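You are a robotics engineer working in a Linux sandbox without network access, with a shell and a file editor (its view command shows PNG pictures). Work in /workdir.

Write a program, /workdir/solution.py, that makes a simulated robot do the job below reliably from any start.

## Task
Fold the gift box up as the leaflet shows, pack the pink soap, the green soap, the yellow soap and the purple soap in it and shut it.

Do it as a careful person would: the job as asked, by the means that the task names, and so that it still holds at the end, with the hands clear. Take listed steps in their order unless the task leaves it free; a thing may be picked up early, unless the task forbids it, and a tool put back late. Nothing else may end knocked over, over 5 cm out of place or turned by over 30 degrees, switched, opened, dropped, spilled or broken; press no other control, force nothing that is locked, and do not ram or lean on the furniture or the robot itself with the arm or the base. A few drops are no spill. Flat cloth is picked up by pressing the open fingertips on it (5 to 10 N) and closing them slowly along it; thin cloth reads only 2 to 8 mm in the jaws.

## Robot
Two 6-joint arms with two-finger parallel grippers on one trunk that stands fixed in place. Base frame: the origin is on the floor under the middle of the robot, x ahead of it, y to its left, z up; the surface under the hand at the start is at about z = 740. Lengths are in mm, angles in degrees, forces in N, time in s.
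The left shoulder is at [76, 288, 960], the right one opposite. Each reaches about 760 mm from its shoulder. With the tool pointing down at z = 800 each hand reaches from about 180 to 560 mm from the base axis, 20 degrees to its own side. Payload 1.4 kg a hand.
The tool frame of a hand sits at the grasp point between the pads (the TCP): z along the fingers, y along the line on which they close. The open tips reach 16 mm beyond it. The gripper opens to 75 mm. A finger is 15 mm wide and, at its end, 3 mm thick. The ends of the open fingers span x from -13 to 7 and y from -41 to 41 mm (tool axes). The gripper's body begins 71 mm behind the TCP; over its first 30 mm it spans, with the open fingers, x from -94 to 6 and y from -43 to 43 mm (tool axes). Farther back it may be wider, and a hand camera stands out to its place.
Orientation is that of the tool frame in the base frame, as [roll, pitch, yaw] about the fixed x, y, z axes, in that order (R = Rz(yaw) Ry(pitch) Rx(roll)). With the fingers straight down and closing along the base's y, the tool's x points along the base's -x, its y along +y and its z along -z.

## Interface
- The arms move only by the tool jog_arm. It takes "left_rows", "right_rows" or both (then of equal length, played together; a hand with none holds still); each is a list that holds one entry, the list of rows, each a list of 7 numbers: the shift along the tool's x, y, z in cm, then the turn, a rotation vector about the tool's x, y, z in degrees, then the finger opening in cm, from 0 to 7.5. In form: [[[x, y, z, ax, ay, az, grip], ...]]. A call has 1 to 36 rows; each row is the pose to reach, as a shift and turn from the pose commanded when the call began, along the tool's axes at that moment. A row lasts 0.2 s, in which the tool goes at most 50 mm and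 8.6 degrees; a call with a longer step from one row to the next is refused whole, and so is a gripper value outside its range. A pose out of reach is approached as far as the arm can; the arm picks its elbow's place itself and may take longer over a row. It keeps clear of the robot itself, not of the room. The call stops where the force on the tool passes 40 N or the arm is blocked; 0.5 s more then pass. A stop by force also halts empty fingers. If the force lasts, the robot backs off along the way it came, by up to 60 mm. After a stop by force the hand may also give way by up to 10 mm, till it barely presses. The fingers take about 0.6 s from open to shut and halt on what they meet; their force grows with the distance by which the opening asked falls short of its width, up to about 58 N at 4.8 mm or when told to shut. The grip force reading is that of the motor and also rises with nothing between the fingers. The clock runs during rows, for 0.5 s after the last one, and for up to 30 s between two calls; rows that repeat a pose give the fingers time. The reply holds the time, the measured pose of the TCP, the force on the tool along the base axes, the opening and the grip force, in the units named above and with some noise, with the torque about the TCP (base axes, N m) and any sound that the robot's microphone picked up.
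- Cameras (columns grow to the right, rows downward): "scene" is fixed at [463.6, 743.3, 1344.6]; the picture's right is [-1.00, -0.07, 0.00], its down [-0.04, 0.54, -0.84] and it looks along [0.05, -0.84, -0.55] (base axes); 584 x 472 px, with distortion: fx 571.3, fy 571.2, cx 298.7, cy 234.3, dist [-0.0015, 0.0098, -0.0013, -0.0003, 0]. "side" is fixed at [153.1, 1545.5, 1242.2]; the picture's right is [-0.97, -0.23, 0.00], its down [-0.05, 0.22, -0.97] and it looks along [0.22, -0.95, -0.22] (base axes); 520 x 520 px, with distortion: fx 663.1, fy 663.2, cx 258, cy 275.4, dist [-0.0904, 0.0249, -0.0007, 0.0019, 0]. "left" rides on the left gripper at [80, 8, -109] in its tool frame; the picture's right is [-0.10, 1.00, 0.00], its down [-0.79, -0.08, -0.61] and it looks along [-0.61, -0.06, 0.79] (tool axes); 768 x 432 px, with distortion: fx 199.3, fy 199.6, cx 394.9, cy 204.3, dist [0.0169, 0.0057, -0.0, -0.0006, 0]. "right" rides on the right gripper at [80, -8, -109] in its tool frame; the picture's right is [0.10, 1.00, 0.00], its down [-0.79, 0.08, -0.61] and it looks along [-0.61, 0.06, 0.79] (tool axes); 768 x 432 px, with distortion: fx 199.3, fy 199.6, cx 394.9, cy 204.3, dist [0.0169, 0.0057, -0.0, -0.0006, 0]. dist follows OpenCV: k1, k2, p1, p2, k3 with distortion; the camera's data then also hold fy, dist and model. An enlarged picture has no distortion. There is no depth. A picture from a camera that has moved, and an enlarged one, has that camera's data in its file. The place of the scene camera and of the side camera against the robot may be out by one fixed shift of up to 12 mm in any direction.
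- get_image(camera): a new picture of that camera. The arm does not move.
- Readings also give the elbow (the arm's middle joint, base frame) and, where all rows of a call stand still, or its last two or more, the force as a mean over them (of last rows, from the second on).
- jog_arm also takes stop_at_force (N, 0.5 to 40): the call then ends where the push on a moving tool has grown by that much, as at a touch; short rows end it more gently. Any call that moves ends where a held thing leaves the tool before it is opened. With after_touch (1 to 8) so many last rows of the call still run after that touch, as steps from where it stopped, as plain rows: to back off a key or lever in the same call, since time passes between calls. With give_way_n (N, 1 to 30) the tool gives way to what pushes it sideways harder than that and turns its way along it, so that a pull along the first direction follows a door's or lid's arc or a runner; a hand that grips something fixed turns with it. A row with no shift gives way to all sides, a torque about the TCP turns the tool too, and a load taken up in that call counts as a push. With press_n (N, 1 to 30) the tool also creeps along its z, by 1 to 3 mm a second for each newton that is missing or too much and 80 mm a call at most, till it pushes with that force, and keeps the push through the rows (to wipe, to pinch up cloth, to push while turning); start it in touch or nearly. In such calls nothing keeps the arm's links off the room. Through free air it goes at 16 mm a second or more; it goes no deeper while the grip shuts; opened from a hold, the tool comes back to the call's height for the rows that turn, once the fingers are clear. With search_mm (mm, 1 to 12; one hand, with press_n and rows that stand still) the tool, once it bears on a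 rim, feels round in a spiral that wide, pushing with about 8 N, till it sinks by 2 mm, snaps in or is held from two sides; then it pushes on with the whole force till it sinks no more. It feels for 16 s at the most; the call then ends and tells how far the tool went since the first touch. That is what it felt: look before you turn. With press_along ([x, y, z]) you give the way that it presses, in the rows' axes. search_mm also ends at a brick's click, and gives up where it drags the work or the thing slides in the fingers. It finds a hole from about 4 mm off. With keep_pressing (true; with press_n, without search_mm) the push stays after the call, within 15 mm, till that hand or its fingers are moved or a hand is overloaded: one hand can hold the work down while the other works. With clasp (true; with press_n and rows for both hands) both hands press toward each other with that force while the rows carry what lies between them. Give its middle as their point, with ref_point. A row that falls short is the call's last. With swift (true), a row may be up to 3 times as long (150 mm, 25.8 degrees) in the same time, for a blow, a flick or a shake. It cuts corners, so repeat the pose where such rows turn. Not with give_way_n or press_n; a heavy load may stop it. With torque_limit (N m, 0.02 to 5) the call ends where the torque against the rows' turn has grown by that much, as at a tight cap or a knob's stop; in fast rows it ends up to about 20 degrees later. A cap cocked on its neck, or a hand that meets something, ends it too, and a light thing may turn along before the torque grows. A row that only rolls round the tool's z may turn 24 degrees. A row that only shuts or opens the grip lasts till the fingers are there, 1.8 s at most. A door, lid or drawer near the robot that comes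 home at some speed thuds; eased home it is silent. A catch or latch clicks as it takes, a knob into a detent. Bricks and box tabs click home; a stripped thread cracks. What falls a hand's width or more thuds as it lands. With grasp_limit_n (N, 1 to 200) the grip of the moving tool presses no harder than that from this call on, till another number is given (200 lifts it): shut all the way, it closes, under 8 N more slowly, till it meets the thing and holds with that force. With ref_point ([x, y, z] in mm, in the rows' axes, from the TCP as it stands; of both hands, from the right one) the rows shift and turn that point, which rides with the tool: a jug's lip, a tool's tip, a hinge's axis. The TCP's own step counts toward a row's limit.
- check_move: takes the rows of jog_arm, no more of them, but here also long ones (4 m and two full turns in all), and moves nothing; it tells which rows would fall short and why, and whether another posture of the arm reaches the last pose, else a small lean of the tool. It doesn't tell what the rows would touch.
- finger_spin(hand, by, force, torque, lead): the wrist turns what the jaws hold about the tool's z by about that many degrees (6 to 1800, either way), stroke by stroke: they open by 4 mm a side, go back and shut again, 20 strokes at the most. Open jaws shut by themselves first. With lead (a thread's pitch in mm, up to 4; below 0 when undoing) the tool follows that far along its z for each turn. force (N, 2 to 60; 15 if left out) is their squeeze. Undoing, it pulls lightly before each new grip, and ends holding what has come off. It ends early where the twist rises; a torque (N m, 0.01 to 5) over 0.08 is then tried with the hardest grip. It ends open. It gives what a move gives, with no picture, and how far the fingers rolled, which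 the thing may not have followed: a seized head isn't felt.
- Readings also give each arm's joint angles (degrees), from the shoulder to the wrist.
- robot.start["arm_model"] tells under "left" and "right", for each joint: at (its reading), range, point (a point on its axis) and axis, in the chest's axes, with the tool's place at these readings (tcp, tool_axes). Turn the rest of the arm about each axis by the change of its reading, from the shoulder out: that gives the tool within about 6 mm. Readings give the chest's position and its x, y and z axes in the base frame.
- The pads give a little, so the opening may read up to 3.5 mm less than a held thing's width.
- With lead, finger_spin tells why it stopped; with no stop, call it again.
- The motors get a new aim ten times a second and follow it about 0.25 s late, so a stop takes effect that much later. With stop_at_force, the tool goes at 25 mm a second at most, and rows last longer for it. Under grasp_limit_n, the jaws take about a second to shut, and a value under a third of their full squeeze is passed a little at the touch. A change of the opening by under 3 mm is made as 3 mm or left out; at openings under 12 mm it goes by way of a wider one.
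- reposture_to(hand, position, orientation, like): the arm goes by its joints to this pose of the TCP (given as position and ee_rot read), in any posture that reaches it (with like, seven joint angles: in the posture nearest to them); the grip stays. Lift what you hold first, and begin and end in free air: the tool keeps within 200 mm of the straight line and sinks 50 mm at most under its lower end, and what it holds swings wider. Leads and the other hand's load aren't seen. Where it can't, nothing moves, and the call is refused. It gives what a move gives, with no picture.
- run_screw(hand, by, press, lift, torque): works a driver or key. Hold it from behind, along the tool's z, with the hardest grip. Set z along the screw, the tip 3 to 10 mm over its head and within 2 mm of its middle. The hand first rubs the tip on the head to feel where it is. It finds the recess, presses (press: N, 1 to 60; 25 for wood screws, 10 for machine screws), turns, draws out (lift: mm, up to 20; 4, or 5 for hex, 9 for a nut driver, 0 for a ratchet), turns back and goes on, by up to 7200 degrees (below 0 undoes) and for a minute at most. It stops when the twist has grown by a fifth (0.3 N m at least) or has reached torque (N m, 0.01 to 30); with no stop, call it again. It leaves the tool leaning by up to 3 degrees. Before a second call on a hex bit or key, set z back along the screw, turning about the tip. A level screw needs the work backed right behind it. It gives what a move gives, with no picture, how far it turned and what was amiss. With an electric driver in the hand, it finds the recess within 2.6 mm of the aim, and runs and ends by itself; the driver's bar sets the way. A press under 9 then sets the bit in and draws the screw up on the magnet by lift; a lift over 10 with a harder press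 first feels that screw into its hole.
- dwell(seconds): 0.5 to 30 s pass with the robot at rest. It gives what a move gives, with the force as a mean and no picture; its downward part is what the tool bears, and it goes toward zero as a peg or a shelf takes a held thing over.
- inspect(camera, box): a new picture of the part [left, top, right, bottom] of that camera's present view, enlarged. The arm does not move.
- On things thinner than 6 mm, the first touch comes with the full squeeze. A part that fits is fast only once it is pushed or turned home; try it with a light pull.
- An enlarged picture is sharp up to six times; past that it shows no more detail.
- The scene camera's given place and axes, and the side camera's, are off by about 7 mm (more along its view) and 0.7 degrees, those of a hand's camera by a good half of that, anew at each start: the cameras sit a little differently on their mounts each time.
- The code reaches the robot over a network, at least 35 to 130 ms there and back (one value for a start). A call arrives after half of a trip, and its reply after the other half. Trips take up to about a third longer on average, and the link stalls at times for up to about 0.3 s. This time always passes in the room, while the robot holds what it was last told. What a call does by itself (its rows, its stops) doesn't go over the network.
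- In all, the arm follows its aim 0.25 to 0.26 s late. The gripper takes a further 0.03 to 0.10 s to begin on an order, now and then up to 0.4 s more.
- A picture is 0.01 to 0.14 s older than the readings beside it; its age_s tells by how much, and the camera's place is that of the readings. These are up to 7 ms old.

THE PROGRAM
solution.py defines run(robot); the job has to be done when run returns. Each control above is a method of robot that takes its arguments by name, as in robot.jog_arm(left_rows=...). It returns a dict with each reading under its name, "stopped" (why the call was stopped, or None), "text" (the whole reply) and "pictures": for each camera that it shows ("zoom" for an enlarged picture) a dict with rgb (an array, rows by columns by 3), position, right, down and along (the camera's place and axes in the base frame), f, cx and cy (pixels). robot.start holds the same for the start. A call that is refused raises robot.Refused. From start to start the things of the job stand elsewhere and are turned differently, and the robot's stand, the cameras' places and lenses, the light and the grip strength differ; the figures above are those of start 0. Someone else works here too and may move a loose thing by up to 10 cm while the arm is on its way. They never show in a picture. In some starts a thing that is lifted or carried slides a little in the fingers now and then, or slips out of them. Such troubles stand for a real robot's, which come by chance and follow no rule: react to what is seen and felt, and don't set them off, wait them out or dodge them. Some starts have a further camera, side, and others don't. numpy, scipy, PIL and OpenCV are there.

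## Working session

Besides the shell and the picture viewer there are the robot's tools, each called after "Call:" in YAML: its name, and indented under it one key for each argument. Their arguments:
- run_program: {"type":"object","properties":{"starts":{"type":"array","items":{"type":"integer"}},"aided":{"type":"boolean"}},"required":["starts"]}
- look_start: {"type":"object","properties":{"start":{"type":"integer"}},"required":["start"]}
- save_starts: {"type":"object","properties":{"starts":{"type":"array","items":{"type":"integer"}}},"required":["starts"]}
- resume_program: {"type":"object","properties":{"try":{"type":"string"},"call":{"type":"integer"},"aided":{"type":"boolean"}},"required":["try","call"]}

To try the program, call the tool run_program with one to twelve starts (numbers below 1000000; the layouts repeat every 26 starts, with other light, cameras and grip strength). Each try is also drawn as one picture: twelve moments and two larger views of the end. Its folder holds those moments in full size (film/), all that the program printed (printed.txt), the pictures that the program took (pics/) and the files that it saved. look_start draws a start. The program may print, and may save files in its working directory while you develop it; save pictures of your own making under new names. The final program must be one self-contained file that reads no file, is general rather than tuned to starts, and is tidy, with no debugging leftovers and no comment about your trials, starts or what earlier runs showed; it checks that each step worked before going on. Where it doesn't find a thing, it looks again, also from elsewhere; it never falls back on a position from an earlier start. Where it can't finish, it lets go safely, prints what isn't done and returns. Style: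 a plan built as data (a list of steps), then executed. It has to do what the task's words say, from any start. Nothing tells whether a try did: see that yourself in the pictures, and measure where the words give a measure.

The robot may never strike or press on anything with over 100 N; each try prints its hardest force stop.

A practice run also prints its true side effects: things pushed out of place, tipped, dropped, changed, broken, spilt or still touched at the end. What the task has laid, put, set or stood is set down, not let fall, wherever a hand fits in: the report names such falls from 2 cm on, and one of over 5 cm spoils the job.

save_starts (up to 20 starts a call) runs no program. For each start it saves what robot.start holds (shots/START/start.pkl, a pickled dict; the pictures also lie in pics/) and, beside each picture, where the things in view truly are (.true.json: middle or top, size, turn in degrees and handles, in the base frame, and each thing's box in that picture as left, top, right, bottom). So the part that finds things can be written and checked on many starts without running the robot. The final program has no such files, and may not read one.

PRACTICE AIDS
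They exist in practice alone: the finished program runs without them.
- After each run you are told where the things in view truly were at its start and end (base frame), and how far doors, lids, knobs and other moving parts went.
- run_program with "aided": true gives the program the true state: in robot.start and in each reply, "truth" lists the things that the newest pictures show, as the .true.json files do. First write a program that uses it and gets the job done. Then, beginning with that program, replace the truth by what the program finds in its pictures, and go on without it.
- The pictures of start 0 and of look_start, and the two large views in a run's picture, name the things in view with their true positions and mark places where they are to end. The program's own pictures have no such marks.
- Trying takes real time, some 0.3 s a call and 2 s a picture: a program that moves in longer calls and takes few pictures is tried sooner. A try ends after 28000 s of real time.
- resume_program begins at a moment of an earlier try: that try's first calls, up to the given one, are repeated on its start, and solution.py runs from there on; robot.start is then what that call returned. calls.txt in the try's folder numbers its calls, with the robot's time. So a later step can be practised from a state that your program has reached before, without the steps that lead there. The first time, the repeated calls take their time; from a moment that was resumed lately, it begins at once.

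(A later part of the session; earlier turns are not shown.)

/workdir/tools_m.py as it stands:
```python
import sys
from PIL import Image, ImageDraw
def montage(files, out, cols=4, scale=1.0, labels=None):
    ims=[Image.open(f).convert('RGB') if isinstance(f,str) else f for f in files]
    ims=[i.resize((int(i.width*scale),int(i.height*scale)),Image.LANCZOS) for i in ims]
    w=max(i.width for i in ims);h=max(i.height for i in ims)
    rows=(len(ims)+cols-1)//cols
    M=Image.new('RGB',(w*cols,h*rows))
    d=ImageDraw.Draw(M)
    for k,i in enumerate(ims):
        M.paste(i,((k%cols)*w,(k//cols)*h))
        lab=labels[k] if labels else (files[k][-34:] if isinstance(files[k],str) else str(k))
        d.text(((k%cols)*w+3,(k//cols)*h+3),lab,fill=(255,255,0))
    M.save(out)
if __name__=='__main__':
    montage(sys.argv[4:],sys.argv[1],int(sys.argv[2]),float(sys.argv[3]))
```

```bash
cd /workdir && W=200 ./lg 066 48 'MARK 2' 60; cat tmp/h.py; ls runs/066_start48 | head -30; ls runs/066_start48/film
```

```text
 577 MARK 2 s+=78 s-=78 fe+=84 fe-=82 be+=92 be-=88
 577 route to [386.3 220.2 -30.2] holds 1 suits 1.0 of 451 refused 0
 577 == slide to [386. 220. -30.] [ 426.3 260.2 -170.2] real 866
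 577 way left ['right side', 0, 0, False] cost 0.0 rating [12.]
 585 look 116 943 0.86 [] [ 426.2 260.2 -170.2] err [-7.8 0.2 -0.2] 
 607 look 119 1014 0.92 [] [384. 221.3 -30.6] err [-8. 0.3 0.4] 
 607 == raise the front wall [384. 221.3 -30.6] real 916
 612 way right [-15, 90, 30] cost 3.8 rating [10.]
 618 way left ['left side', 22, -30, True] cost 0.0 rating [12.]
 621 look 122 512 0.93 [] [382.8 221.7 -30.4] err [-9.2 0.7 0.6] 
 635 under r lag [-3 4 4] F [-1 3 1] g 0.0 tip [-12 -153 10] z [-29 31 -39] inner=3 top=3 front=3 fe+=84 fe-=82 s-=87 
 642 up r lag [-4 -8 -1] F [1 5 -2] g 0.0 tip [-11 -45 86] z [-27 26 -43] inner=8 top=10 front=91 s+=77 fe+=92 fe-=90 s-=87 
 658 UNSURE [124, 125, 126] 726 0.79 [5] [393.8 226.5 -29.3] front=26 top=3 inner=3 err [-8.2 0.5 -0.3] 
 658 look 127 721 0.79 [7] [393.7 226.5 -29.3] front=26 top=3 inner=3 err [-8.3 0.5 -0.3] 
 658 == raise the front wall [393.7 226.5 -29.3] real 1007
 658 way right [-15, 90, 20] cost 2.8 rating [12.]
 667 way left ['left side', 22, -30, True] cost 0.0 rating [12.]
 670 look 130 468 0.73 [] [393.1 226.7 -29.1] err [-8.9 0.7 -0.1] front:47
 684 under r lag [0 -8 -8] F [-0 -0 1] g 0.0 tip [-15 -141 22] z [-20 36 -40] inner=1 top=1 front=46 fe+=83 fe-=84 s-=87 
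 692 up r lag [-2 -3 2] F [1 6 -1] g 0.0 tip [-13 -49 83] z [-19 27 -47] inner=12 top=18 front=91 s+=76 fe+=94 fe-=93 s-=87 
 707 UNSURE [132, 133, 134] 733 0.77 [1] [396.7 221.1 -28.6] front=26 top=3 inner=3 err [-8.3 1.1 0.4] 
 707 UNSURE [135, 136, 137] 757 0.77 [0] [396.8 221.3 -28.6] front=52 top=2 inner=2 err [-8.2 1.3 0.4] 
 718 look 138 1076 0.79 [21] [397.5 221.1 -28.6] front=50 top=6 inner=6 err [-7.5 1.1 0.4] 
 720 MARK 3 front=50 top=6 inner=6 s+=76 s-=78 fe+=86 fe-=83 be+=89 be-=87
 720 route to [377.5 101.1 -18.6] holds 1 suits 1.7 of 277 refused 0
 720 == slide to [378. 101. -19.] [397.5 221.1 -28.6] real 1106
 720 way left ['left side', 0, 0, True] cost 0.0 rating [12.]
 730 look 141 708 0.75 [] [396.8 220.9 -28.6] err [-8.2 0.9 0.4] fe+:84
 744 look 144 864 0.81 [] [380.4 101.5 -18.5] err [-7.6 1.5 0.5] 
 744 == roll the front wall over the ears [380.4 101.5 -18.5] real 1142
 750 way right [0, 90, -10] cost 1.0 rating [12.]
 755 way left ['left side', 22, -30, True] cost 0.0 rating [12.]
 761 look 147 682 0.89 [] [379.2 100.9 -18.6] err [-8.8 0.9 0.4] 
 778 90 45.6 7.4 1.0 tab -128.7 81.6 r lag [9 28 28] F [-1 3 -3] g 59.7 tip [-9 -82 15] z [8 17 -54] 
 781 curled 74.2 9.1 1.2 tab -80.3 104.2 r lag [11 14 -1] F [1 1 -2] g 22.8 tip [-10 -65 25] z [8 2 -57] 
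 784 shut 90.0 3.5 -0.6 tab -58.7 106.2 r lag [3 5 -5] F [-1 -3 1] g 2.0 tip [-3 -63 29] z [9 -1 -57] 
 784 SETBACK the roll is not between the fingers
 802 look 150 908 0.82 [53] [396.1 133.1 -18.2] front=49 top=6 inner=5 err [-7.9 2.1 -0.2] 
 802 == roll the front wall over the ears [396.1 133.1 -18.2] real 1238
 802 way right [0, 90, -20] cost 2.0 rating [8.3]
 810 way left ['left side', 22, -30, True] cost 0.0 rating [12.]
 815 look 153 614 0.81 [] [395. 132.6 -18.3] err [-9. 1.6 -0.3] 
 830 90 90.6 9.2 1.4 tab -50.2 105.2 r lag [4 -14 -34] F [3 7 -19] g 60.1 tip [-4 -37 72] z [19 27 -47] 
 833 curled 90.8 12.9 1.4 tab -46.3 104.4 r lag [4 1 -33] F [2 7 -12] g 21.8 tip [-3 -52 57] z [20 5 -54] 
 836 shut 90.2 2.6 -0.5 tab -59.1 106.3 r lag [-0 5 -9] F [-0 -1 -1] g 2.3 tip [0 -64 33] z [20 -1 -54] 
 836 SETBACK the roll is not between the fingers
 852 look 156 691 0.84 [9] [411.9 163.7 -20.4] front=51 top=6 inner=7 err [-7.1 0.7 -0.4] 
 852 route to [391.9 83.7 -10.4] holds 1 suits 1.7 of 277 refused 0
 852 == slide to [392. 84. -10.] [411.9 163.7 -20.4] real 1323
 852 way left ['left side', 0, 0, False] cost 0.0 rating [12.]
 867 look 159 799 0.81 [] [411.9 163.6 -20.3] err [-7.1 0.6 -0.3] inner:1
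 883 look 162 893 0.87 [] [395.2 82.8 -10.1] err [-7.8 1.8 -0.1] inner:1
 883 == roll the front wall over the ears [395.2 82.8 -10.1] real 1360
 892 way right [0, 90, -20] cost 2.0 rating [9.9]
 897 way left ['left side', 22, -30, True] cost 0.0 rating [12.]
 900 look 165 689 0.86 [] [394.7 82.4 -10.1] err [-8.3 1.4 -0.1] 
 915 90 90.6 13.4 1.5 tab -46.1 104.3 r lag [3 -12 -33] F [4 6 -22] g 59.4 tip [-3 -40 71] z [19 26 -48] 
 918 curled 91.2 17.6 -0.9 tab -43.0 103.5 r lag [3 4 -33] F [6 6 -13] g 21.1 tip [-3 -55 57] z [20 5 -54] 
 921 shut 90.6 3.1 -0.5 tab -57.9 106.2 r lag [-1 8 -9] F [0 0 -2] g 2.3 tip [1 -67 33] z [20 -1 -54] 
 921 SETBACK the roll is not between the fingers
"""h.py run start t0 t1 hand names"""
exec(open('/workdir/tmp/pre2.py').read())
SH={'front wall':'front','wall top':'top','inner wall':'inner','back wall':'back','right side':'s+','left side':'s-','right front ear':'fe+','left front ear':'fe-','right back ear':'be+','left back ear':'be-','right wing':'w+','left wing':'w-','lid':'lid','flap':'flap'}
d=glob.glob(f'/workdir/runs/{sys.argv[1]}_start{sys.argv[2]}')[0];t0,t1=map(float,sys.argv[3:5]);P=None
cal=[l for l in open(d+'/log.txt') if ' err [' in l and float(l.split()[0])<t0+1];off=np.array(cal[-1].split('err [')[1].split(']')[0].split(),float) if cal else ZERO
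for h in hist(d):
    r=h['r']
    if not r.get('truth'): continue
    b=truebox(r['truth']);P=b.pose if b.pose is not None else P
    if t0<=r['clock']<=t1:
        o,B=placement(P+off);s='%.1f'%r['clock'];f=lambda v:'[%.0f %.0f %.0f]'%tuple(B.T@v)
        for c in sys.argv[5]:
            a=h['arms'][c=='r'];n=('left','right')[c=='r'];x=a['actual'];tip=x['point']+x['axes']@(TIP-x['at'])
            s+=f" {c} tip{f(tip-o)} z{f(x['axes'][:,2]*57)} lag{f(a['aim']['point']-x['point'])} F{f(-np.array(r[n+'_ft_force']))} g{r[n+'_finger_gap']:.0f}"
        tl=[t['tilt'] for t in r['truth'] if t['name']=='gift box']
        print(s,'|',' '.join('%s=%.0f'%(SH[n],a) for n,a in b.angles.items() if SH[n] in sys.argv[6:]),P,tl[0] if tl and tl[0] else '','CLICK' if 'click' in r['text'] else '')
calls.txt
film
film.png
hist.pkl
log.txt
looks.pkl
mark_0.pkl
mark_1.pkl
mark_2.pkl
mark_3.pkl
pics
printed.txt
solution.py
v001.pkl
v002.pkl
v003.pkl
v004.pkl
v005.pkl
v006.pkl
v007.pkl
v008.pkl
v009.pkl
v010.pkl
v011.pkl
v012.pkl
v013.pkl
v014.pkl
v015.pkl
v016.pkl
v017.pkl
00_0s.png
01_39s.png
02_84s.png
03_133s.png
04_187s.png
05_271s.png
06_340s.png
07_479s.png
08_660s.png
09_815s.png
10_967s.png
11_1127s.png
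```

```bash
cd /workdir && cat tmp/pre2.py; python3 tmp/h.py 066 48 748 786 r front top inner; python3 tmp/h.py 066 48 800 834 r front top inner; grep -h -A4 "== roll the front" runs/066_start*/log.txt runs/065_start*/log.txt | grep "way right\|way left" | cut -c1-100 | head -80
```

```text
import glob,pickle,json,time,sys
class _D:
    def __getattr__(s,n): return lambda *a,**k:None
dev=_D()
for f in sorted(glob.glob('/workdir/src/[a-y]_*.py')): exec(compile(open(f).read(),f,'exec'))
np.set_printoptions(suppress=True,precision=1,linewidth=200)
sys.path.insert(0,'/workdir')
from tools_m import montage
from PIL import Image
def overlay(view,box,k=1):
    im=(255*(np.clip(view.rgb,0,255)/255)**.8).astype(np.uint8);im[view.clear<.5]=im[view.clear<.5]//2+np.array([0,0,70],np.uint8)
    im=cv2.resize(im,None,fx=k,fy=k)
    f=view.edges(box.panels(),EVERY_EDGE,1.6,3) if box is not None else None
    if f:
        for u,c in zip(view.pixels(f[1]),f[-1]): cv2.circle(im,tuple(np.round((u+.5)*k-.5).astype(int)),1,(0,255,0) if c>.55 else (255,0,0),-1)
    return Image.fromarray(im)
def truebox(truth):
    TN={'lid flap':'flap','right lid wing':'right wing','left lid wing':'left wing'}
    A={TN.get(t['name'][9:],t['name'][9:]):t['now'] for t in truth if 'now' in t and t['name'].startswith('gift')}
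    P=[vec(*t['centre'][:2],t['yaw']) for t in truth if t['name']=='gift box']
    return Box(P[0] if P else None,A)
def loadview(d,n):
    v=pickle.load(open(f'{d}/v{n:03d}.pkl','rb'));pic={**v['pic'],'rgb':cv2.imdecode(v['pic']['rgb'],1)}
    w=View(pic,v['eye'],v['axes'],v['balls'],v['slack']);w.meta=v;w.raw=pic['rgb'];return w
def hist(d):
    f=open(d+'/hist.pkl','rb');o=[]
    while 1:
        try:o.append(pickle.load(f))
        except EOFError:return o
def start_of(d): return pickle.load(open('/workdir/shots/%d/start.pkl'%(int(d.split('start')[1].split('_')[0].strip('/'))%26),'rb'))
TRUE={0:(457,23,77),1:(432,251,0),2:(391,85,-64),3:(444,163,23),4:(421,198,48),5:(440,179,-9),6:(402,166,21),7:(490,179,-90),8:(437,77,-89),9:(417,64,5),10:(470,127,79),11:(577,180,41),12:(432,240,-13),13:(454,32,5),14:(505,203,132),15:(499,68,-8),16:(532,185,-67),17:(481,248,95),18:(452,226,32),19:(477,80,-42),20:(494,29,-27),21:(415,97,-96),22:(401,130,-90),23:(475,98,102),24:(502,113,-23),25:(475,129,-21)}
749.8 r tip[153 -533 230] z[10 -0 -56] lag[-1 -1 -1] F[-0 1 0] g75 |  [388. 100. -19.]  
755.4 r tip[-2 -143 54] z[10 30 -47] lag[2 -0 0] F[0 0 -1] g0 | inner=1 top=7 front=50 [388. 100. -19.]  
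761.1 r tip[-2 -143 54] z[9 30 -47] lag[2 -0 1] F[0 0 -1] g0 | inner=1 top=7 front=50 [388. 100. -19.]  
763.5 r tip[-3 -144 53] z[10 30 -47] lag[2 -0 2] F[-1 0 3] g0 | inner=1 top=7 front=50 [388. 100. -19.]  
764.5 r tip[0 -144 56] z[10 30 -47] lag[-1 -0 -2] F[1 1 1] g0 | inner=1 top=7 front=50 [388. 100. -19.]  
765.4 r tip[-1 -144 54] z[10 30 -47] lag[0 0 1] F[-0 0 -1] g0 | inner=1 top=7 front=50 [388. 100. -19.]  
766.2 r tip[-1 -144 54] z[10 30 -47] lag[0 0 1] F[1 0 -0] g0 | inner=1 top=7 front=50 [388. 100. -19.]  
767.6 r tip[-3 -144 54] z[10 30 -47] lag[0 0 1] F[0 1 -1] g0 | inner=1 top=7 front=49 [389.  99. -19.]  
770.0 r tip[-29 -150 54] z[13 29 -47] lag[0 0 1] F[-0 -0 -1] g0 | inner=1 top=7 front=49 [399. 105. -12.]  
771.3 r tip[-19 -144 54] z[11 30 -47] lag[0 0 1] F[1 1 -0] g0 | inner=1 top=7 front=49 [398.  97. -16.] 1 
772.5 r tip[-16 -144 54] z[11 30 -47] lag[0 0 1] F[0 1 -1] g0 | inner=1 top=7 front=49 [397.  97. -17.]  
778.3 r tip[-23 -82 15] z[9 17 -54] lag[10 28 28] F[-0 3 -3] g60 | top=7 front=46 inner=1 [397.  97. -17.]  
781.0 r tip[-23 -65 25] z[8 2 -56] lag[11 14 -1] F[1 1 -2] g23 | top=9 front=74 inner=1 [397.  97. -17.]  
782.2 r tip[-17 -62 25] z[9 -9 -55] lag[5 6 -1] F[2 6 -1] g25 | top=10 front=82 inner=2 [397.  97. -17.]  
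783.6 r tip[-16 -63 29] z[9 -1 -56] lag[4 4 -5] F[-1 -3 1] g2 | top=4 front=90 inner=-1 [397.  97. -17.]  
784.8 r tip[-16 -63 29] z[9 -1 -56] lag[4 4 -5] F[-0 -0 0] g2 | top=3 front=90 inner=-1 [397.  97. -17.]  
785.9 r tip[-17 -62 29] z[9 -1 -56] lag[3 3 -5] F[-1 -1 -1] g2 | top=3 front=90 inner=-1 [398.  97. -17.]  
801.9 r tip[139 -570 229] z[10 -1 -56] lag[0 -0 1] F[-1 -1 -0] g75 |  [404. 131. -18.]  
809.9 r tip[-1 -144 53] z[20 29 -45] lag[0 1 1] F[-1 -1 -1] g0 | inner=1 top=8 front=51 [404. 131. -18.]  
815.2 r tip[-1 -144 53] z[20 29 -45] lag[1 1 1] F[-1 -0 -1] g0 | inner=1 top=8 front=51 [404. 131. -18.]  
817.4 r tip[-2 -143 54] z[20 29 -45] lag[-0 -0 0] F[-1 -1 0] g0 | inner=1 top=8 front=51 [404. 131. -18.]  
818.2 r tip[-2 -143 54] z[20 29 -45] lag[-0 -0 0] F[-0 -1 1] g0 | inner=1 top=8 front=51 [404. 131. -18.]  
819.7 r tip[-2 -143 54] z[20 29 -45] lag[-0 0 0] F[-0 -1 1] g0 | inner=1 top=8 front=50 [404. 131. -18.]  
822.1 r tip[-17 -142 54] z[20 28 -45] lag[-0 0 0] F[-1 -1 1] g0 | inner=1 top=8 front=49 [416. 126. -17.] 2 
823.1 r tip[-17 -142 54] z[20 28 -45] lag[-0 0 0] F[-1 -2 0] g0 | inner=1 top=8 front=49 [416. 126. -17.] 2 
824.3 r tip[-14 -141 54] z[20 29 -45] lag[-0 0 0] F[-1 -2 0] g0 | inner=1 top=8 front=49 [415. 125. -18.]  
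830.1 r tip[-17 -34 72] z[19 26 -47] lag[4 -15 -34] F[3 7 -19] g60 | inner=1 top=9 front=91 [415. 125. -18.]  
832.7 r tip[-18 -50 57] z[20 5 -53] lag[4 1 -33] F[2 7 -12] g22 | inner=1 top=13 front=91 [416. 126. -17.]  
 706   way right [-25, 90, -20] cost 3.2 rating [4.]
 711   way left ['right side', 22, -15, False] cost 1.5 rating [7.8]
 666   way right [0, 90, -10] cost 1.0 rating [12.]
 672   way left ['left side', 22, -30, True] cost 0.0 rating [12.]
 670   way right [-25, 90, -20] cost 3.2 rating [6.8]
 675   way left ['right side', 22, -30, True] cost 0.0 rating [8.1]
 663   way left [-25, 270, 20] cost 3.2 rating [12.]
 667   way right ['right side', 22, -30, False] cost 0.0 rating [9.]
 718   way left [-25, 270, 20] cost 3.2 rating [11.2]
 724   way right ['right side', 22, -30, False] cost 0.0 rating [8.2]
 661   way right [25, 90, -20] cost 3.2 rating [8.4]
 666   way left ['left side', 22, -30, True] cost 0.0 rating [12.]
 750   way right [0, 90, -10] cost 1.0 rating [12.]
 755   way left ['left side', 22, -30, True] cost 0.0 rating [12.]
 802   way right [0, 90, -20] cost 2.0 rating [8.3]
 810   way left ['left side', 22, -30, True] cost 0.0 rating [12.]
 892   way right [0, 90, -20] cost 2.0 rating [9.9]
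 897   way left ['left side', 22, -30, True] cost 0.0 rating [12.]
 939   way right [0, 90, -20] cost 2.0 rating [7.6]
 947   way left ['left side', 22, -30, True] cost 0.0 rating [12.]
1018   way right [0, 90, -20] cost 2.0 rating [10.1]
1023   way left ['left side', 22, -30, True] cost 0.0 rating [12.]
1071   way right [0, 90, -20] cost 2.0 rating [8.3]
1078   way left ['left side', 22, -30, True] cost 0.0 rating [12.]
 685   way right [25, 90, 10] cost 2.2 rating [9.4]
 689   way left ['left side', 22, -30, True] cost 0.0 rating [12.]
 738   way right [0, 90, -10] cost 1.0 rating [7.8]
 745   way left ['left side', 22, -30, True] cost 0.0 rating [9.5]
 830   way right [25, 90, 10] cost 2.2 rating [9.7]
 834   way left ['left side', 22, -30, True] cost 0.0 rating [12.]
 890   way right [25, 90, 10] cost 2.2 rating [7.3]
 896   way left ['left side', 22, -30, True] cost 0.0 rating [12.]
 979   way right [25, 90, 10] cost 2.2 rating [9.8]
 984   way left ['left side', 22, -30, True] cost 0.0 rating [12.]
1061   way right [25, 90, 10] cost 2.2 rating [10.9]
1066   way left ['left side', 22, -30, True] cost 0.0 rating [12.]
 814   way right [-25, 90, -10] cost 2.2 rating [2.5]
 818   way left ['right side', 22, -15, False] cost 1.5 rating [12.]
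1049   way right [-25, 90, -10] cost 2.2 rating [5.4]
1053   way left ['right side', 22, -15, False] cost 1.5 rating [6.3]
1198   way left [-25, 270, 30] cost 4.2 rating [8.1]
1201   way right ['right side', 22, 0, False] cost 3.0 rating [1.]
 664   way right [25, 90, 10] cost 2.2 rating [8.2]
 668   way left ['left side', 22, -30, True] cost 0.0 rating [12.]
 712   way right [0, 90, -10] cost 1.0 rating [5.]
 719   way left ['left side', 22, -30, True] cost 0.0 rating [12.]
 832   way left [-25, 270, 30] cost 4.2 rating [10.9]
 836   way right ['right side', 22, -30, True] cost 0.0 rating [12.]
 910   way left [-25, 270, 30] cost 4.2 rating [10.6]
 914   way right ['right side', 22, -30, True] cost 0.0 rating [12.]
 961   way left [-25, 270, 30] cost 4.2 rating [10.1]
 966   way right ['right side', 22, -30, True] cost 0.0 rating [12.]
1010   way left [-25, 270, 30] cost 4.2 rating [9.]
1015   way right ['right side', 22, -30, True] cost 0.0 rating [12.]
 704   way right [25, 90, 10] cost 2.2 rating [9.9]
 708   way left ['left side', 22, -30, True] cost 0.0 rating [12.]
 768   way right [25, 90, 0] cost 1.2 rating [4.5]
 775   way left ['left side', 22, -30, True] cost 0.0 rating [11.6]
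 866   way left [0, 270, 30] cost 3.0 rating [12.]
 870   way right ['right side', 22, -30, False] cost 0.0 rating [11.8]
 923   way left [-25, 270, 20] cost 3.2 rating [12.]
 930   way right ['right side', 22, -30, False] cost 0.0 rating [9.4]
 987   way left [-25, 270, 30] cost 4.2 rating [8.7]
 992   way right ['right side', 22, -30, True] cost 0.0 rating [12.]
1044   way left [-25, 270, 20] cost 3.2 rating [12.]
1050   way right ['right side', 22, -30, True] cost 0.0 rating [12.]
1100   way left [-25, 270, 20] cost 3.2 rating [12.]
1106   way right ['right side', 22, -30, True] cost 0.0 rating [12.]
1157   way left [-25, 270, 20] cost 3.2 rating [12.]
1163   way right ['right side', 22, -30, True] cost 0.0 rating [11.8]
 762   way left [-25, 270, 20] cost 3.2 rating [8.9]
 767   way right ['right side', 22, -15, True] cost 1.5 rating [4.6]
 878   way left [-25, 270, 20] cost 3.2 rating [10.9]
 883   way right ['right side', 22, 0, False] cost 3.0 rating [7.9]
 940   way left [-25, 270, 20] cost 3.2 rating [11.1]
 947   way right ['right side', 22, 0, False] cost 3.0 rating [10.6]
1000   way left [-25, 270, 20] cost 3.2 rating [11.]
1007   way right ['right side', 22, 0, False] cost 3.0 rating [8.7]
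1084   way left [-25, 90, -20] cost 3.2 rating [11.7]
1089   way right ['right side', 22, 0, False] cost 3.0 rating [10.5]
```

```bash
cd /workdir && for d in runs/066_start* runs/065_start*; do echo $d; grep -E "^ *[0-9]+ +(up [rl] .*front=|90 )" $d/log.txt | sed 's/  */ /g; s/ s[+-]=[0-9]*//g; s/ fe[+-]=[0-9]*//g' | head -4| cut -c1-150; done; python3 tmp/h.py 066 48 764 773 l s- s+;  python3 tmp/h.py 066 26 676 690 l s- s+
```

```text
runs/066_start24
 686 up r lag [-0 -6 -0] F [2 4 -1] g 0.0 tip [-15 -44 85] z [-0 30 -49] front=91 top=13 inner=10 
 734 90 85.2 81.0 28.2 tab -10.6 38.5 r lag [4 -4 7] F [0 0 -5] g 60.7 tip [-29 -48 33] z [19 23 -49] 
runs/066_start26
 648 up r lag [-0 -5 -4] F [-0 4 -1] g 0.0 tip [-15 -46 89] z [10 29 -48] front=91 top=12 inner=10 
 698 90 84.8 86.0 18.6 tab -9.9 42.2 r lag [-2 -1 6] F [1 2 -5] g 60.8 tip [2 -52 34] z [10 24 -51] 
runs/066_start35
 651 up r lag [-2 -7 -1] F [2 4 -2] g 0.0 tip [-13 -43 85] z [0 29 -49] front=91 inner=10 top=13 
 695 90 87.2 77.7 21.4 tab -7.7 45.7 r lag [-0 -5 1] F [3 -0 -6] g 60.1 tip [-25 -47 38] z [19 24 -48] 
runs/066_start39
 614 up l lag [-2 -9 -0] F [0 4 -1] g 0.0 tip [17 -41 85] z [0 30 -49] inner=10 top=12 front=91 
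 689 90 84.4 89.4 12.7 tab -9.9 44.3 l lag [5 -4 3] F [-3 1 -6] g 60.3 tip [-30 -48 36] z [18 23 -49] 
 745 90 90.5 80.2 98.8 tab -54.0 0.6 l lag [8 -5 -3] F [-1 6 -1] g 42.8 tip [-33 -40 49] z [18 24 -49] tilt 4
runs/066_start43
 616 up r lag [-1 -10 -5] F [0 5 -1] g 0.0 tip [-14 -41 89] z [1 31 -48] front=91 top=11 inner=10 
 688 90 90.4 79.5 15.4 tab -4.8 46.1 r lag [-0 -6 -0] F [1 2 -6] g 59.9 tip [25 -46 39] z [19 24 -48] 
runs/066_start48
 642 up r lag [-4 -8 -1] F [1 5 -2] g 0.0 tip [-11 -45 86] z [-27 26 -43] inner=8 top=10 front=91 
 692 up r lag [-2 -3 2] F [1 6 -1] g 0.0 tip [-13 -49 83] z [-19 27 -47] inner=12 top=18 front=91 
 778 90 45.6 7.4 1.0 tab -128.7 81.6 r lag [9 28 28] F [-1 3 -3] g 59.7 tip [-9 -82 15] z [8 17 -54] 
 830 90 90.6 9.2 1.4 tab -50.2 105.2 r lag [4 -14 -34] F [3 7 -19] g 60.1 tip [-4 -37 72] z [19 27 -47] 
runs/065_start24
runs/065_start26
 635 up r lag [1 -7 -2] F [1 4 -1] g 0.0 tip [-16 -45 87] z [20 28 -46] front=91 top=14 inner=11 
 716 90 r lag [-3 -5 3] F [-4 -3 -5] g 60.4 tip [28 -47 36] z [-9 24 -51] front=88 top=72 inner=29 tilt 1
 769 90 r lag [0 3 3] F [-0 6 3] g 74.9 tip [-0 -31 51] z [10 23 -51] front=90 top=31 inner=53 tilt 1
 858 90 r lag [-3 -3 -2] F [3 10 -1] g 74.9 tip [28 -25 57] z [-10 25 -51] front=90 top=31 inner=52 tilt 1
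runs/065_start27
 642 up r lag [1 -4 -1] F [1 6 -1] g 0.0 tip [-46 -47 86] z [10 29 -48] top=14 front=91 inner=11 
 842 90 r lag [12 29 28] F [2 2 -3] g 60.0 tip [-37 -83 15] z [8 17 -54] top=9 front=47 inner=2 
1080 90 r lag [15 25 26] F [5 4 -3] g 60.3 tip [-40 -78 17] z [7 18 -54] top=9 front=47 inner=1 
1229 90 l lag [8 -5 0] F [1 -3 -5] g 60.9 tip [-33 -47 38] z [27 23 -45] top=77 front=90 inner=19 
runs/065_start31
 592 up r lag [1 -6 3] F [-2 3 -1] g 0.0 tip [-16 -44 81] z [0 30 -49] top=14 front=91 inner=11 
 691 90 r lag [-2 -5 1] F [4 2 -5] g 60.5 tip [27 -47 38] z [-9 24 -51] top=67 front=89 inner=27 
 742 90 r lag [3 1 -1] F [2 8 -2] g 75.0 tip [-3 -29 55] z [9 24 -51] top=28 front=90 inner=56 
 856 90 l lag [3 -2 0] F [-0 7 -0] g 75.0 tip [-28 -27 54] z [28 21 -45] top=28 front=90 inner=55 
runs/065_start35
 638 up r lag [4 -6 2] F [2 4 -2] g 0.0 tip [-19 -45 83] z [-0 29 -49] front=91 inner=10 top=12 
 732 90 r lag [-4 -4 -1] F [0 -2 -5] g 60.5 tip [30 -48 40] z [-9 25 -51] front=89 inner=25 top=68 
 795 90 r lag [-1 3 -2] F [3 7 0] g 75.0 tip [26 -31 56] z [1 24 -52] front=91 inner=60 top=37 tilt 1
 892 90 l lag [-0 5 1] F [-1 9 -1] g 75.0 tip [-0 -33 52] z [29 20 -45] front=90 inner=69 top=14 
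runs/065_start37
 678 up r lag [-0 -8 -5] F [1 5 -2] g 0.0 tip [-15 -42 89] z [0 30 -49] front=91 top=12 inner=10 
 791 90 l lag [8 -8 -2] F [0 -0 -5] g 60.0 tip [-33 -44 40] z [18 24 -49] front=89 top=74 inner=18 
 905 90 l lag [5 0 -0] F [1 8 -1] g 75.0 tip [-30 -28 54] z [18 23 -49] front=90 top=38 inner=38 
 965 90 l lag [6 -1 1] F [-0 8 0] g 75.0 tip [-31 -27 53] z [18 23 -49] front=90 top=30 inner=59 
runs/065_start39
 627 up l lag [-1 -6 3] F [2 5 -2] g 0.0 tip [16 -44 82] z [0 29 -49] inner=9 top=12 front=91 
 704 90 l lag [7 -6 5] F [-3 2 -5] g 60.0 tip [-32 -47 35] z [18 23 -49] inner=13 top=91 front=84 
runs/065_start42
 667 up r lag [-1 -7 -3] F [3 7 -2] g 0.0 tip [-44 -43 87] z [1 30 -49] inner=11 top=13 front=91 
 750 90 r lag [-2 -8 -2] F [-0 -1 -5] g 59.8 tip [27 -44 41] z [-19 24 -48] inner=14 top=77 front=90 
runs/065_start43
 638 up r lag [3 -11 -7] F [-0 6 -2] g 0.0 tip [-18 -40 92] z [-0 31 -48] front=91 top=13 inner=11 
 716 90 l lag [4 -4 2] F [-2 -1 -6] g 60.2 tip [-29 -48 37] z [28 22 -45] front=89 top=79 inner=21 
runs/065_start48
 605 up r lag [0 -11 -5] F [2 3 -0] g 0.0 tip [15 -40 89] z [0 30 -49] inner=9 top=14 front=91 
 684 90 l lag [5 -6 3] F [1 -0 -7] g 60.1 tip [-30 -46 36] z [28 22 -45] inner=28 top=73 front=90 
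 742 90 l lag [4 -2 1] F [4 3 1] g 74.9 tip [-29 -26 53] z [19 23 -49] inner=59 top=36 front=90 
 800 90 l lag [7 -2 -0] F [-2 8 -1] g 74.9 tip [-32 -26 54] z [18 23 -49] inner=58 top=33 front=90 
764.5 l tip[-101 45 63] z[10 -28 -48] lag[1 1 2] F[0 -0 -0] g35 | s-=78 [388. 100. -19.]  
765.4 l tip[-101 45 63] z[10 -29 -48] lag[1 1 2] F[1 -1 -0] g35 | s-=78 [388. 100. -19.]  
766.2 l tip[-100 44 63] z[10 -29 -48] lag[-0 0 1] F[-1 -1 2] g35 | s-=78 [388. 100. -19.]  
767.6 l tip[-85 21 38] z[13 -30 -47] lag[-8 2 -11] F[2 -3 -8] g35 | s-=92 [389.  99. -19.]  
770.0 l tip[-87 19 41] z[9 -32 -46] lag[-11 6 -15] F[-0 -1 -9] g6 | s-=90 [399. 105. -12.]  
771.3 l tip[-89 20 42] z[2 -32 -47] lag[-8 7 -15] F[3 1 -6] g3 | s-=89 [398.  97. -16.] 1 
772.5 l tip[-87 18 43] z[2 -31 -47] lag[-9 7 -16] F[2 2 -29] g3 | s-=89 [397.  97. -17.]  
678.3 l tip[-102 45 62] z[9 -29 -48] lag[3 -1 3] F[0 -0 -1] g35 | s-=79 [383.  86. -10.]  
680.8 l tip[-102 45 62] z[9 -29 -48] lag[3 -1 3] F[-1 -1 -1] g35 | s-=79 [383.  86. -10.]  
681.8 l tip[-102 45 62] z[9 -29 -48] lag[3 -1 3] F[-0 -0 -1] g35 | s-=79 [383.  86. -10.]  
682.6 l tip[-101 45 62] z[9 -29 -48] lag[2 -0 2] F[-0 -0 1] g35 | s-=79 [383.  86. -10.]  
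683.7 l tip[-96 44 67] z[10 -29 -48] lag[-2 0 -2] F[0 1 0] g35 | s-=79 [383.  86. -10.]  
684.7 l tip[-98 44 64] z[10 -28 -48] lag[-0 1 0] F[-0 -1 -2] g35 | s-=79 [383.  86. -10.]  
686.1 l tip[-88 27 38] z[12 -30 -47] lag[-8 3 -11] F[2 -2 -8] g35 | s-=92 [388.  79.  -9.]  
688.6 l tip[-94 26 41] z[12 -31 -46] lag[-12 6 -15] F[2 -2 -10] g3 | s-=80 [398.  77.  -8.] 2 
689.7 l tip[-88 25 42] z[4 -31 -48] lag[-14 7 -15] F[2 -1 -4] g3 | s-=88 [398.  77.  -8.] 1 
```

```bash
cd /workdir && W=170 ./lg 066 39 'MARK 8' 70; cat tmp/pk.py | head -30
```

```text
1141 MARK 8 front=89 top=104 inner=76 back=45 flap=62 s+=88 s-=90 fe+=80 fe-=99 be+=97 be-=92 w+=91 w-=92
1141 == pack the pink soap [392. 125.9 169.7] real 1817
1141 spotted gr [ 634. -197.]
1141 spotted gr [ 633. -195.] pi [ 696. -169.]
1146 spotted pi [ 702. -166.]
1152 round lag [ 0.3 -0.1 3.7] z 746.8 F [11. 2. -3.] g 58.3 tilt 39 soap-tip [-3. -1.] z 754 tilt 0
1155 gripped lag [-0.8 -0.1 3.1] z 747.4 F [ 3. 1. -0.] g 37.3 tilt 39 soap-tip [-3. 1.] z 754 tilt 0
1156 way right [] cost 1.6 rating [12.]
1160 look 312 878 0.81 [] [390.8 126.6 169.9] err [-1.2 -4.4 -1.1] top:92 inner:87 fe+:90 fe-:90
1168 lowered lag [ 1.2 -0.7 -2. ] z 749.8 F [-1. -2. 0.] g 37.3 tilt 28 soap-tip [-1. -4.] z 757 tilt 11
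1172 set lag [-0.5 -0.9 -2. ] z 827.0 F [1. 2. 3.] g 48.3 tilt 28 soap-tip [-3. -6.] z 753 tilt 0
1172 look 315 907 0.82 [] [391.2 126.5 169.8] err [-0.8 -4.5 -1.2] top:92 inner:87 fe+:90 fe-:90
1172 spotted pi [-36. -12.]
1172 == pack the green soap [391.2 126.5 169.8] real 1866
1172 spotted pi [-36. -12.]
1172 spotted pi [-36. -12.]
1186 spotted gr [ 636. -198.]
1190 spotted gr [ 638. -193.]
1193 round lag [ 0. 1.8 -0.5] z 751.0 F [-4. -1. 0.] g 57.9 tilt 24 soap-tip [-1. 0.] z 754 tilt 0
1196 gripped lag [0.8 1.4 0.7] z 749.8 F [-2. -0. -1.] g 37.1 tilt 24 soap-tip [-1. -0.] z 754 tilt 0
1198 way right [] cost 1.8 rating [12.]
1202 look 370 913 0.84 [] [390.3 127. 169.8] err [-1.7 -4. -1.2] top:92 inner:87 fe-:90
1210 lowered lag [ 0.8 -0.9 -2.7] z 750.5 F [ 2. 2. -1.] g 37.1 tilt 12 soap-tip [ 0. -5.] z 756 tilt 12
1213 set lag [ 0.1 -2.5 -0.5] z 825.5 F [-6. -7. -0.] g 47.9 tilt 13 soap-tip [-0. -7.] z 753 tilt 0
1213 look 373 931 0.85 [] [391.1 127.2 169.9] err [-0.9 -3.8 -1.1] top:92 inner:87 fe-:90
1213 spotted pi [-36. -13.] gr [-10. 28.]
1213 == pack the yellow soap [391.1 127.2 169.9] real 1947
1213 spotted pi [-36. -12.] gr [-10. 28.]
1213 spotted pi [-36. -13.] gr [-10. 28.]
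1225 spotted ye [ 568. -221.]
1230 spotted ye [ 569. -218.]
1235 round lag [-3.1 -0. -2.9] z 753.4 F [ 0. 0. -1.] g 58.2 tilt 21 soap-tip [ 2. -1.] z 754 tilt 0
1238 gripped lag [-2.7 0.3 -2.6] z 753.1 F [ 0. 0. -1.] g 37.1 tilt 21 soap-tip [3. 1.] z 754 tilt 0
1240 way right [] cost 0.1 rating [12.]
1246 look 427 868 0.80 [] [389.9 126.5 169.6] err [-2.1 -4.5 -1.4] top:92 inner:87 fe+:90 fe-:90
1252 lowered lag [ 0.1 -1.9 -4.3] z 752.1 F [-1. 0. -0.] g 37.1 tilt 21 soap-tip [-0. -5.] z 753 tilt 1
1255 set lag [ 1.7 -1.3 -3. ] z 828.0 F [5. 9. 2.] g 48.0 tilt 21 soap-tip [ 1. -4.] z 753 tilt 0
1255 look 430 895 0.80 [] [389.8 126.3 169.6] err [-2.2 -4.7 -1.4] top:92 inner:87 fe+:90 fe-:90
1255 spotted ye [ 17. -16.]
1255 SETBACK there is no good place for the box
1275 look 436 1019 0.80 [] [393.2 125.3 169.7] err [ 1.2 -5.7 -1.3] top:92 inner:87 fe+:90 fe-:90
1275 spotted pu [ 506. -247.]
1275 SETBACK there is no good place for the box
1275 look 442 1022 0.79 [] [393.4 125.1 169.7] err [ 1.4 -5.9 -1.3] top:92 inner:87 fe+:90 fe-:90
1275 spotted pu [ 506. -247.]
1275 SETBACK there is no good place for the box
1275 look 448 1019 0.80 [] [393.1 125.3 169.7] err [ 1.1 -5.7 -1.3] top:92 inner:87 fe+:90 fe-:90
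1275 spotted pu [ 506. -247.]
1275 SETBACK there is no good place for the box
1275 look 454 1019 0.80 [] [393.1 125.2 169.7] err [ 1.1 -5.8 -1.3] top:92 inner:87 fe+:90 fe-:90
1275 spotted pu [ 506. -247.]
1275 SETBACK there is no good place for the box
1275 look 460 1012 0.81 [] [392.8 125.3 169.7] err [ 0.8 -5.7 -1.3] top:92 inner:87 fe+:90 fe-:90
1275 spotted pu [ 506. -247.]
1275 SETBACK there is no good place for the box
1275 look 466 1021 0.80 [] [393.2 125.1 169.7] err [ 1.2 -5.9 -1.3] top:92 inner:87 fe+:90 fe-:90
1275 spotted pu [ 506. -247.]
1275 STUCK it did not work to pack the purple soap
exec(open('/workdir/tmp/pre2.py').read())
def setup(n,pose):
    st=pickle.load(open(f'/workdir/shots/{n}/start.pkl','rb'))
    class Rob: start=st
    w=Workplace(Rob());balls=np.vstack([a.balls(a.aim) for a in w.arms])
    V=[View(st['pictures'][c],*camera_pose(st['pictures'][c]),balls,sl) for c,sl in(('left',(10,3)),('right',(10,3)),('scene',(6,.6)))]
    b,_=refined(Box(vec(*TRUE[n]),FLAT),V,COARSE);w.table=Table(V,b)
    A=dict(FLAT,**{k:90. for k in NAMES[1:]});A.update({'back wall':45,'lid':10,'flap':55});w.box=Box(vec(*pose),A)
    w.soaps={c:vec(*t['centre'][:2],SOAP_TOP) for c,t in zip(HUES,[t for t in json.load(open(f'/workdir/shots/{n}/pics/000_right.true.json'))['things'] if t['name']=='soap'])}
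    return w
if __name__=='__main__':
  for n in range(26):
    w=setup(n,(450,130,0));o=[]
    for c in HUES:
        s=Pack(c);a=s.taking(w)
        if a: o.append('%s t%.0f sp%.0f'%(s.arm(w).name[0],np.degrees(np.arccos(-a.axes[2,2])),s.arm(w).spare(a)))
        else: o.append('NONE')
        del w.soaps[c]
    print(n,o)
  w=setup(13,(450,130,0));s=Pack('purple')
  for k,slot in enumerate(SLOTS):
    print(slot,[(cl,t) for cl in range(0,360,15) for t in (-28,-20,-12,-4) if s.fits(Aim(vec(*slot,CARD+5),leaning(0,0,cl,t)),np.delete(SLOTS,k,0))])
    ways=[Way(0,[above(a,62),a],(cl,t)) for cl in range(0,360,15) for t in (-28,-20,-12,-4) if s.fits(a:=Aim(vec(*slot,CARD+5),leaning(0,0,cl,t),50),np.delete(SLOTS,k,0))]
    print('  clear',[x.detail for x in clear_ways(w.box,ways)])
```

```bash
cd /workdir && for s in 24 26 35 43; do echo start $s; W=150 ./lg 066 $s 'MARK 8' 200 | grep "gripped\|lowered\|set lag\|SETB" | head -14 | awk '{$1=$1};1' ; W=150 ./lg 066 $s 'MARK 8' 200 | grep spotted | tail -1; done
```

```text
start 24
1160 gripped lag [1.8 1.1 3. ] z 747.5 F [ 2. 0. -0.] g 37.0 tilt 21 soap-tip [0. 3.] z 754 tilt 0
1174 lowered lag [-0.5 1. -1.7] z 749.5 F [ 4. 3. -3.] g 37.0 tilt 20 soap-tip [-2. 8.] z 753 tilt 1
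1177 set lag [ 0.3 0.1 -0.9] z 825.9 F [4. 4. 2.] g 47.9 tilt 20 soap-tip [-2. 7.] z 753 tilt 0
1194 gripped lag [1.1 0.1 2.5] z 748.0 F [ 2. 0. -0.] g 37.0 tilt 21 soap-tip [1. 4.] z 754 tilt 0
1210 lowered lag [-0.3 -1.1 -3.8] z 751.6 F [ 2. 1. -0.] g 37.0 tilt 20 soap-tip [1. 1.] z 757 tilt 1
1214 set lag [-0.9 -2. -3.5] z 828.5 F [0. 0. 2.] g 48.2 tilt 20 soap-tip [-0. -0.] z 753 tilt 0
1239 gripped lag [0.5 1.4 1.2] z 749.3 F [ 0. -1. 0.] g 37.3 tilt 21 soap-tip [1. 4.] z 754 tilt 0
1253 lowered lag [ 1. 0.7 -0.7] z 748.5 F [ 1. 1. -1.] g 37.3 tilt 20 soap-tip [-1. 3.] z 753 tilt 1
1257 set lag [-0. -1.1 -0.9] z 825.9 F [7. 5. 1.] g 48.2 tilt 20 soap-tip [-3. 1.] z 753 tilt 0
1273 gripped lag [2.2 1.4 2.2] z 748.3 F [ 1. -0. -0.] g 37.0 tilt 21 soap-tip [2. 3.] z 754 tilt 0
1289 lowered lag [4.6 1. 1.2] z 746.6 F [-4. -3. -3.] g 37.0 tilt 19 soap-tip [-1. -2.] z 753 tilt 0
1293 set lag [ 3.9 -0.8 5.4] z 819.6 F [8. 7. 0.] g 48.2 tilt 20 soap-tip [-2. -3.] z 753 tilt 0
1293 spotted pu [38. 22.] ye [ 18. -15.]
start 26
1142 gripped lag [-0.5 -0.6 1.5] z 749.0 F [-1. -1. 0.] g 37.2 tilt 27 soap-tip [-1. 2.] z 754 tilt 0
1155 lowered lag [-0.8 -1.6 -0.1] z 747.9 F [-0. -0. -1.] g 37.2 tilt 28 soap-tip [-0. -3.] z 754 tilt 1
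1158 set lag [-1.7 -1.7 0.8] z 824.2 F [ 0. 1. -0.] g 47.9 tilt 28 soap-tip [-1. -3.] z 753 tilt 0
1174 gripped lag [-0.1 0. 2.5] z 748.0 F [ 2. 1. -0.] g 37.2 tilt 21 soap-tip [-1. 5.] z 754 tilt 0
1187 lowered lag [-1. -1.7 0.9] z 746.9 F [-1. 1. -1.] g 37.2 tilt 20 soap-tip [-2. -3.] z 754 tilt 1
1191 set lag [-2.4 -2.1 0.8] z 824.2 F [-2. -1. 1.] g 47.9 tilt 20 soap-tip [-3. -3.] z 753 tilt 0
1207 gripped lag [0.3 0.1 3.2] z 747.3 F [-0. 0. -0.] g 37.2 tilt 21 soap-tip [-1. 4.] z 754 tilt 0
1218 lowered lag [-2.3 -1.5 -1.9] z 749.7 F [ 0. 0. -1.] g 37.2 tilt 20 soap-tip [-1. 1.] z 757 tilt 1
1222 set lag [-1.4 -2.8 -1.8] z 826.8 F [0. 0. 1.] g 48.3 tilt 20 soap-tip [-1. -0.] z 753 tilt 0
1236 gripped lag [2.3 0.6 2. ] z 748.5 F [1. 1. 0.] g 37.2 tilt 21 soap-tip [1. 3.] z 754 tilt 0
1251 lowered lag [ 2.2 -0.6 -0.1] z 747.9 F [-0. 1. -0.] g 37.2 tilt 20 soap-tip [-1. -2.] z 753 tilt 1
1254 set lag [ 1.6 -1.8 0.3] z 824.7 F [-2. -1. 0.] g 48.3 tilt 20 soap-tip [-1. -3.] z 753 tilt 0
1254 spotted ye [ 17. -14.] pu [36. 23.]
start 35
1098 gripped lag [0.4 0.5 1.8] z 748.7 F [-3. -1. -1.] g 37.2 tilt 21 soap-tip [2. 4.] z 754 tilt 0
1114 lowered lag [1. 0.1 0.3] z 747.5 F [ 0. -1. -0.] g 37.2 tilt 20 soap-tip [-0. 1.] z 753 tilt 1
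1117 set lag [1.6 0.9 0.3] z 824.7 F [-0. 0. 1.] g 48.0 tilt 20 soap-tip [1. 2.] z 753 tilt 0
1131 gripped lag [3.5 0.8 2.2] z 748.3 F [ 0. 0. -0.] g 36.9 tilt 21 soap-tip [5. 3.] z 754 tilt 0
1142 lowered lag [-2.3 1.7 -3.5] z 751.3 F [-0. -1. -2.] g 36.9 tilt 20 soap-tip [-1. 3.] z 753 tilt 1
1146 set lag [-3.4 3. -0.4] z 825.4 F [4. 4. 1.] g 48.0 tilt 20 soap-tip [-2. 4.] z 753 tilt 0
1164 gripped lag [-0.8 0. -0.3] z 750.8 F [ 1. -0. -0.] g 36.9 tilt 21 soap-tip [1. 3.] z 754 tilt 0
1176 lowered lag [ 0.8 0.2 -2.4] z 750.2 F [ 2. 1. -1.] g 36.9 tilt 20 soap-tip [-1. 3.] z 754 tilt 1
1180 set lag [ 0.5 -0.3 -1.1] z 826.1 F [-3. -3. 1.] g 47.7 tilt 20 soap-tip [-1. 3.] z 753 tilt 0
1193 gripped lag [1.5 0.3 1.9] z 748.6 F [ 1. 1. -0.] g 36.9 tilt 21 soap-tip [2. 2.] z 754 tilt 0
1207 lowered lag [1.3 0.2 0.7] z 747.1 F [ 7. 6. -1.] g 36.9 tilt 20 soap-tip [ 1. -2.] z 753 tilt 1
1211 set lag [ 0.3 -0.3 -0.6] z 825.6 F [-0. -0. 1.] g 48.0 tilt 20 soap-tip [-0. -2.] z 753 tilt 0
1211 spotted ye [ 14. -12.] pu [38. 22.]
start 43
1036 gripped lag [-0.1 1.5 2.2] z 748.3 F [ 2. 1. -0.] g 37.0 tilt 21 soap-tip [-3. 3.] z 754 tilt 0
1049 lowered lag [-0.1 1.6 1.2] z 746.6 F [-0. -0. -1.] g 37.0 tilt 20 soap-tip [ 1. -2.] z 753 tilt 1
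1052 set lag [-1.4 1.4 2.2] z 822.8 F [1. 2. 1.] g 48.1 tilt 20 soap-tip [-1. -2.] z 753 tilt 0
1068 gripped lag [ 1.6 -0.1 1.8] z 748.7 F [-1. 0. -1.] g 37.0 tilt 21 soap-tip [-1. 2.] z 754 tilt 0
1081 lowered lag [1.2 0.4 0.4] z 747.4 F [ 1. 0. -1.] g 37.0 tilt 20 soap-tip [ 1. -3.] z 753 tilt 1
1084 set lag [ 0.2 -0.3 1.9] z 823.1 F [-1. -2. 1.] g 48.1 tilt 20 soap-tip [-0. -3.] z 753 tilt 0
1108 gripped lag [0.9 1. 1.9] z 748.6 F [ 1. 1. -1.] g 37.0 tilt 21 soap-tip [-1. 1.] z 754 tilt 0
1121 lowered lag [-0. 0.2 -1. ] z 748.8 F [ 0. 0. -0.] g 37.0 tilt 20 soap-tip [ 2. -2.] z 755 tilt 1
1124 set lag [0.3 0.1 1.8] z 823.2 F [1. 2. 1.] g 48.1 tilt 20 soap-tip [ 2. -3.] z 753 tilt 0
1151 gripped lag [ 2.8 -0.6 2.6] z 747.9 F [ 2. 2. -2.] g 37.2 tilt 21 soap-tip [ 1. -0.] z 754 tilt 0
1165 lowered lag [-0.3 -0.4 -1.7] z 749.5 F [-0. 0. -1.] g 37.2 tilt 28 soap-tip [ 2. -1.] z 756 tilt 8
1168 set lag [-1.5 -0.9 -0.7] z 825.7 F [6. 6. 2.] g 48.3 tilt 28 soap-tip [1. 0.] z 753 tilt 0
1168 spotted ye [ 15. -19.] pu [41. 24.]
```

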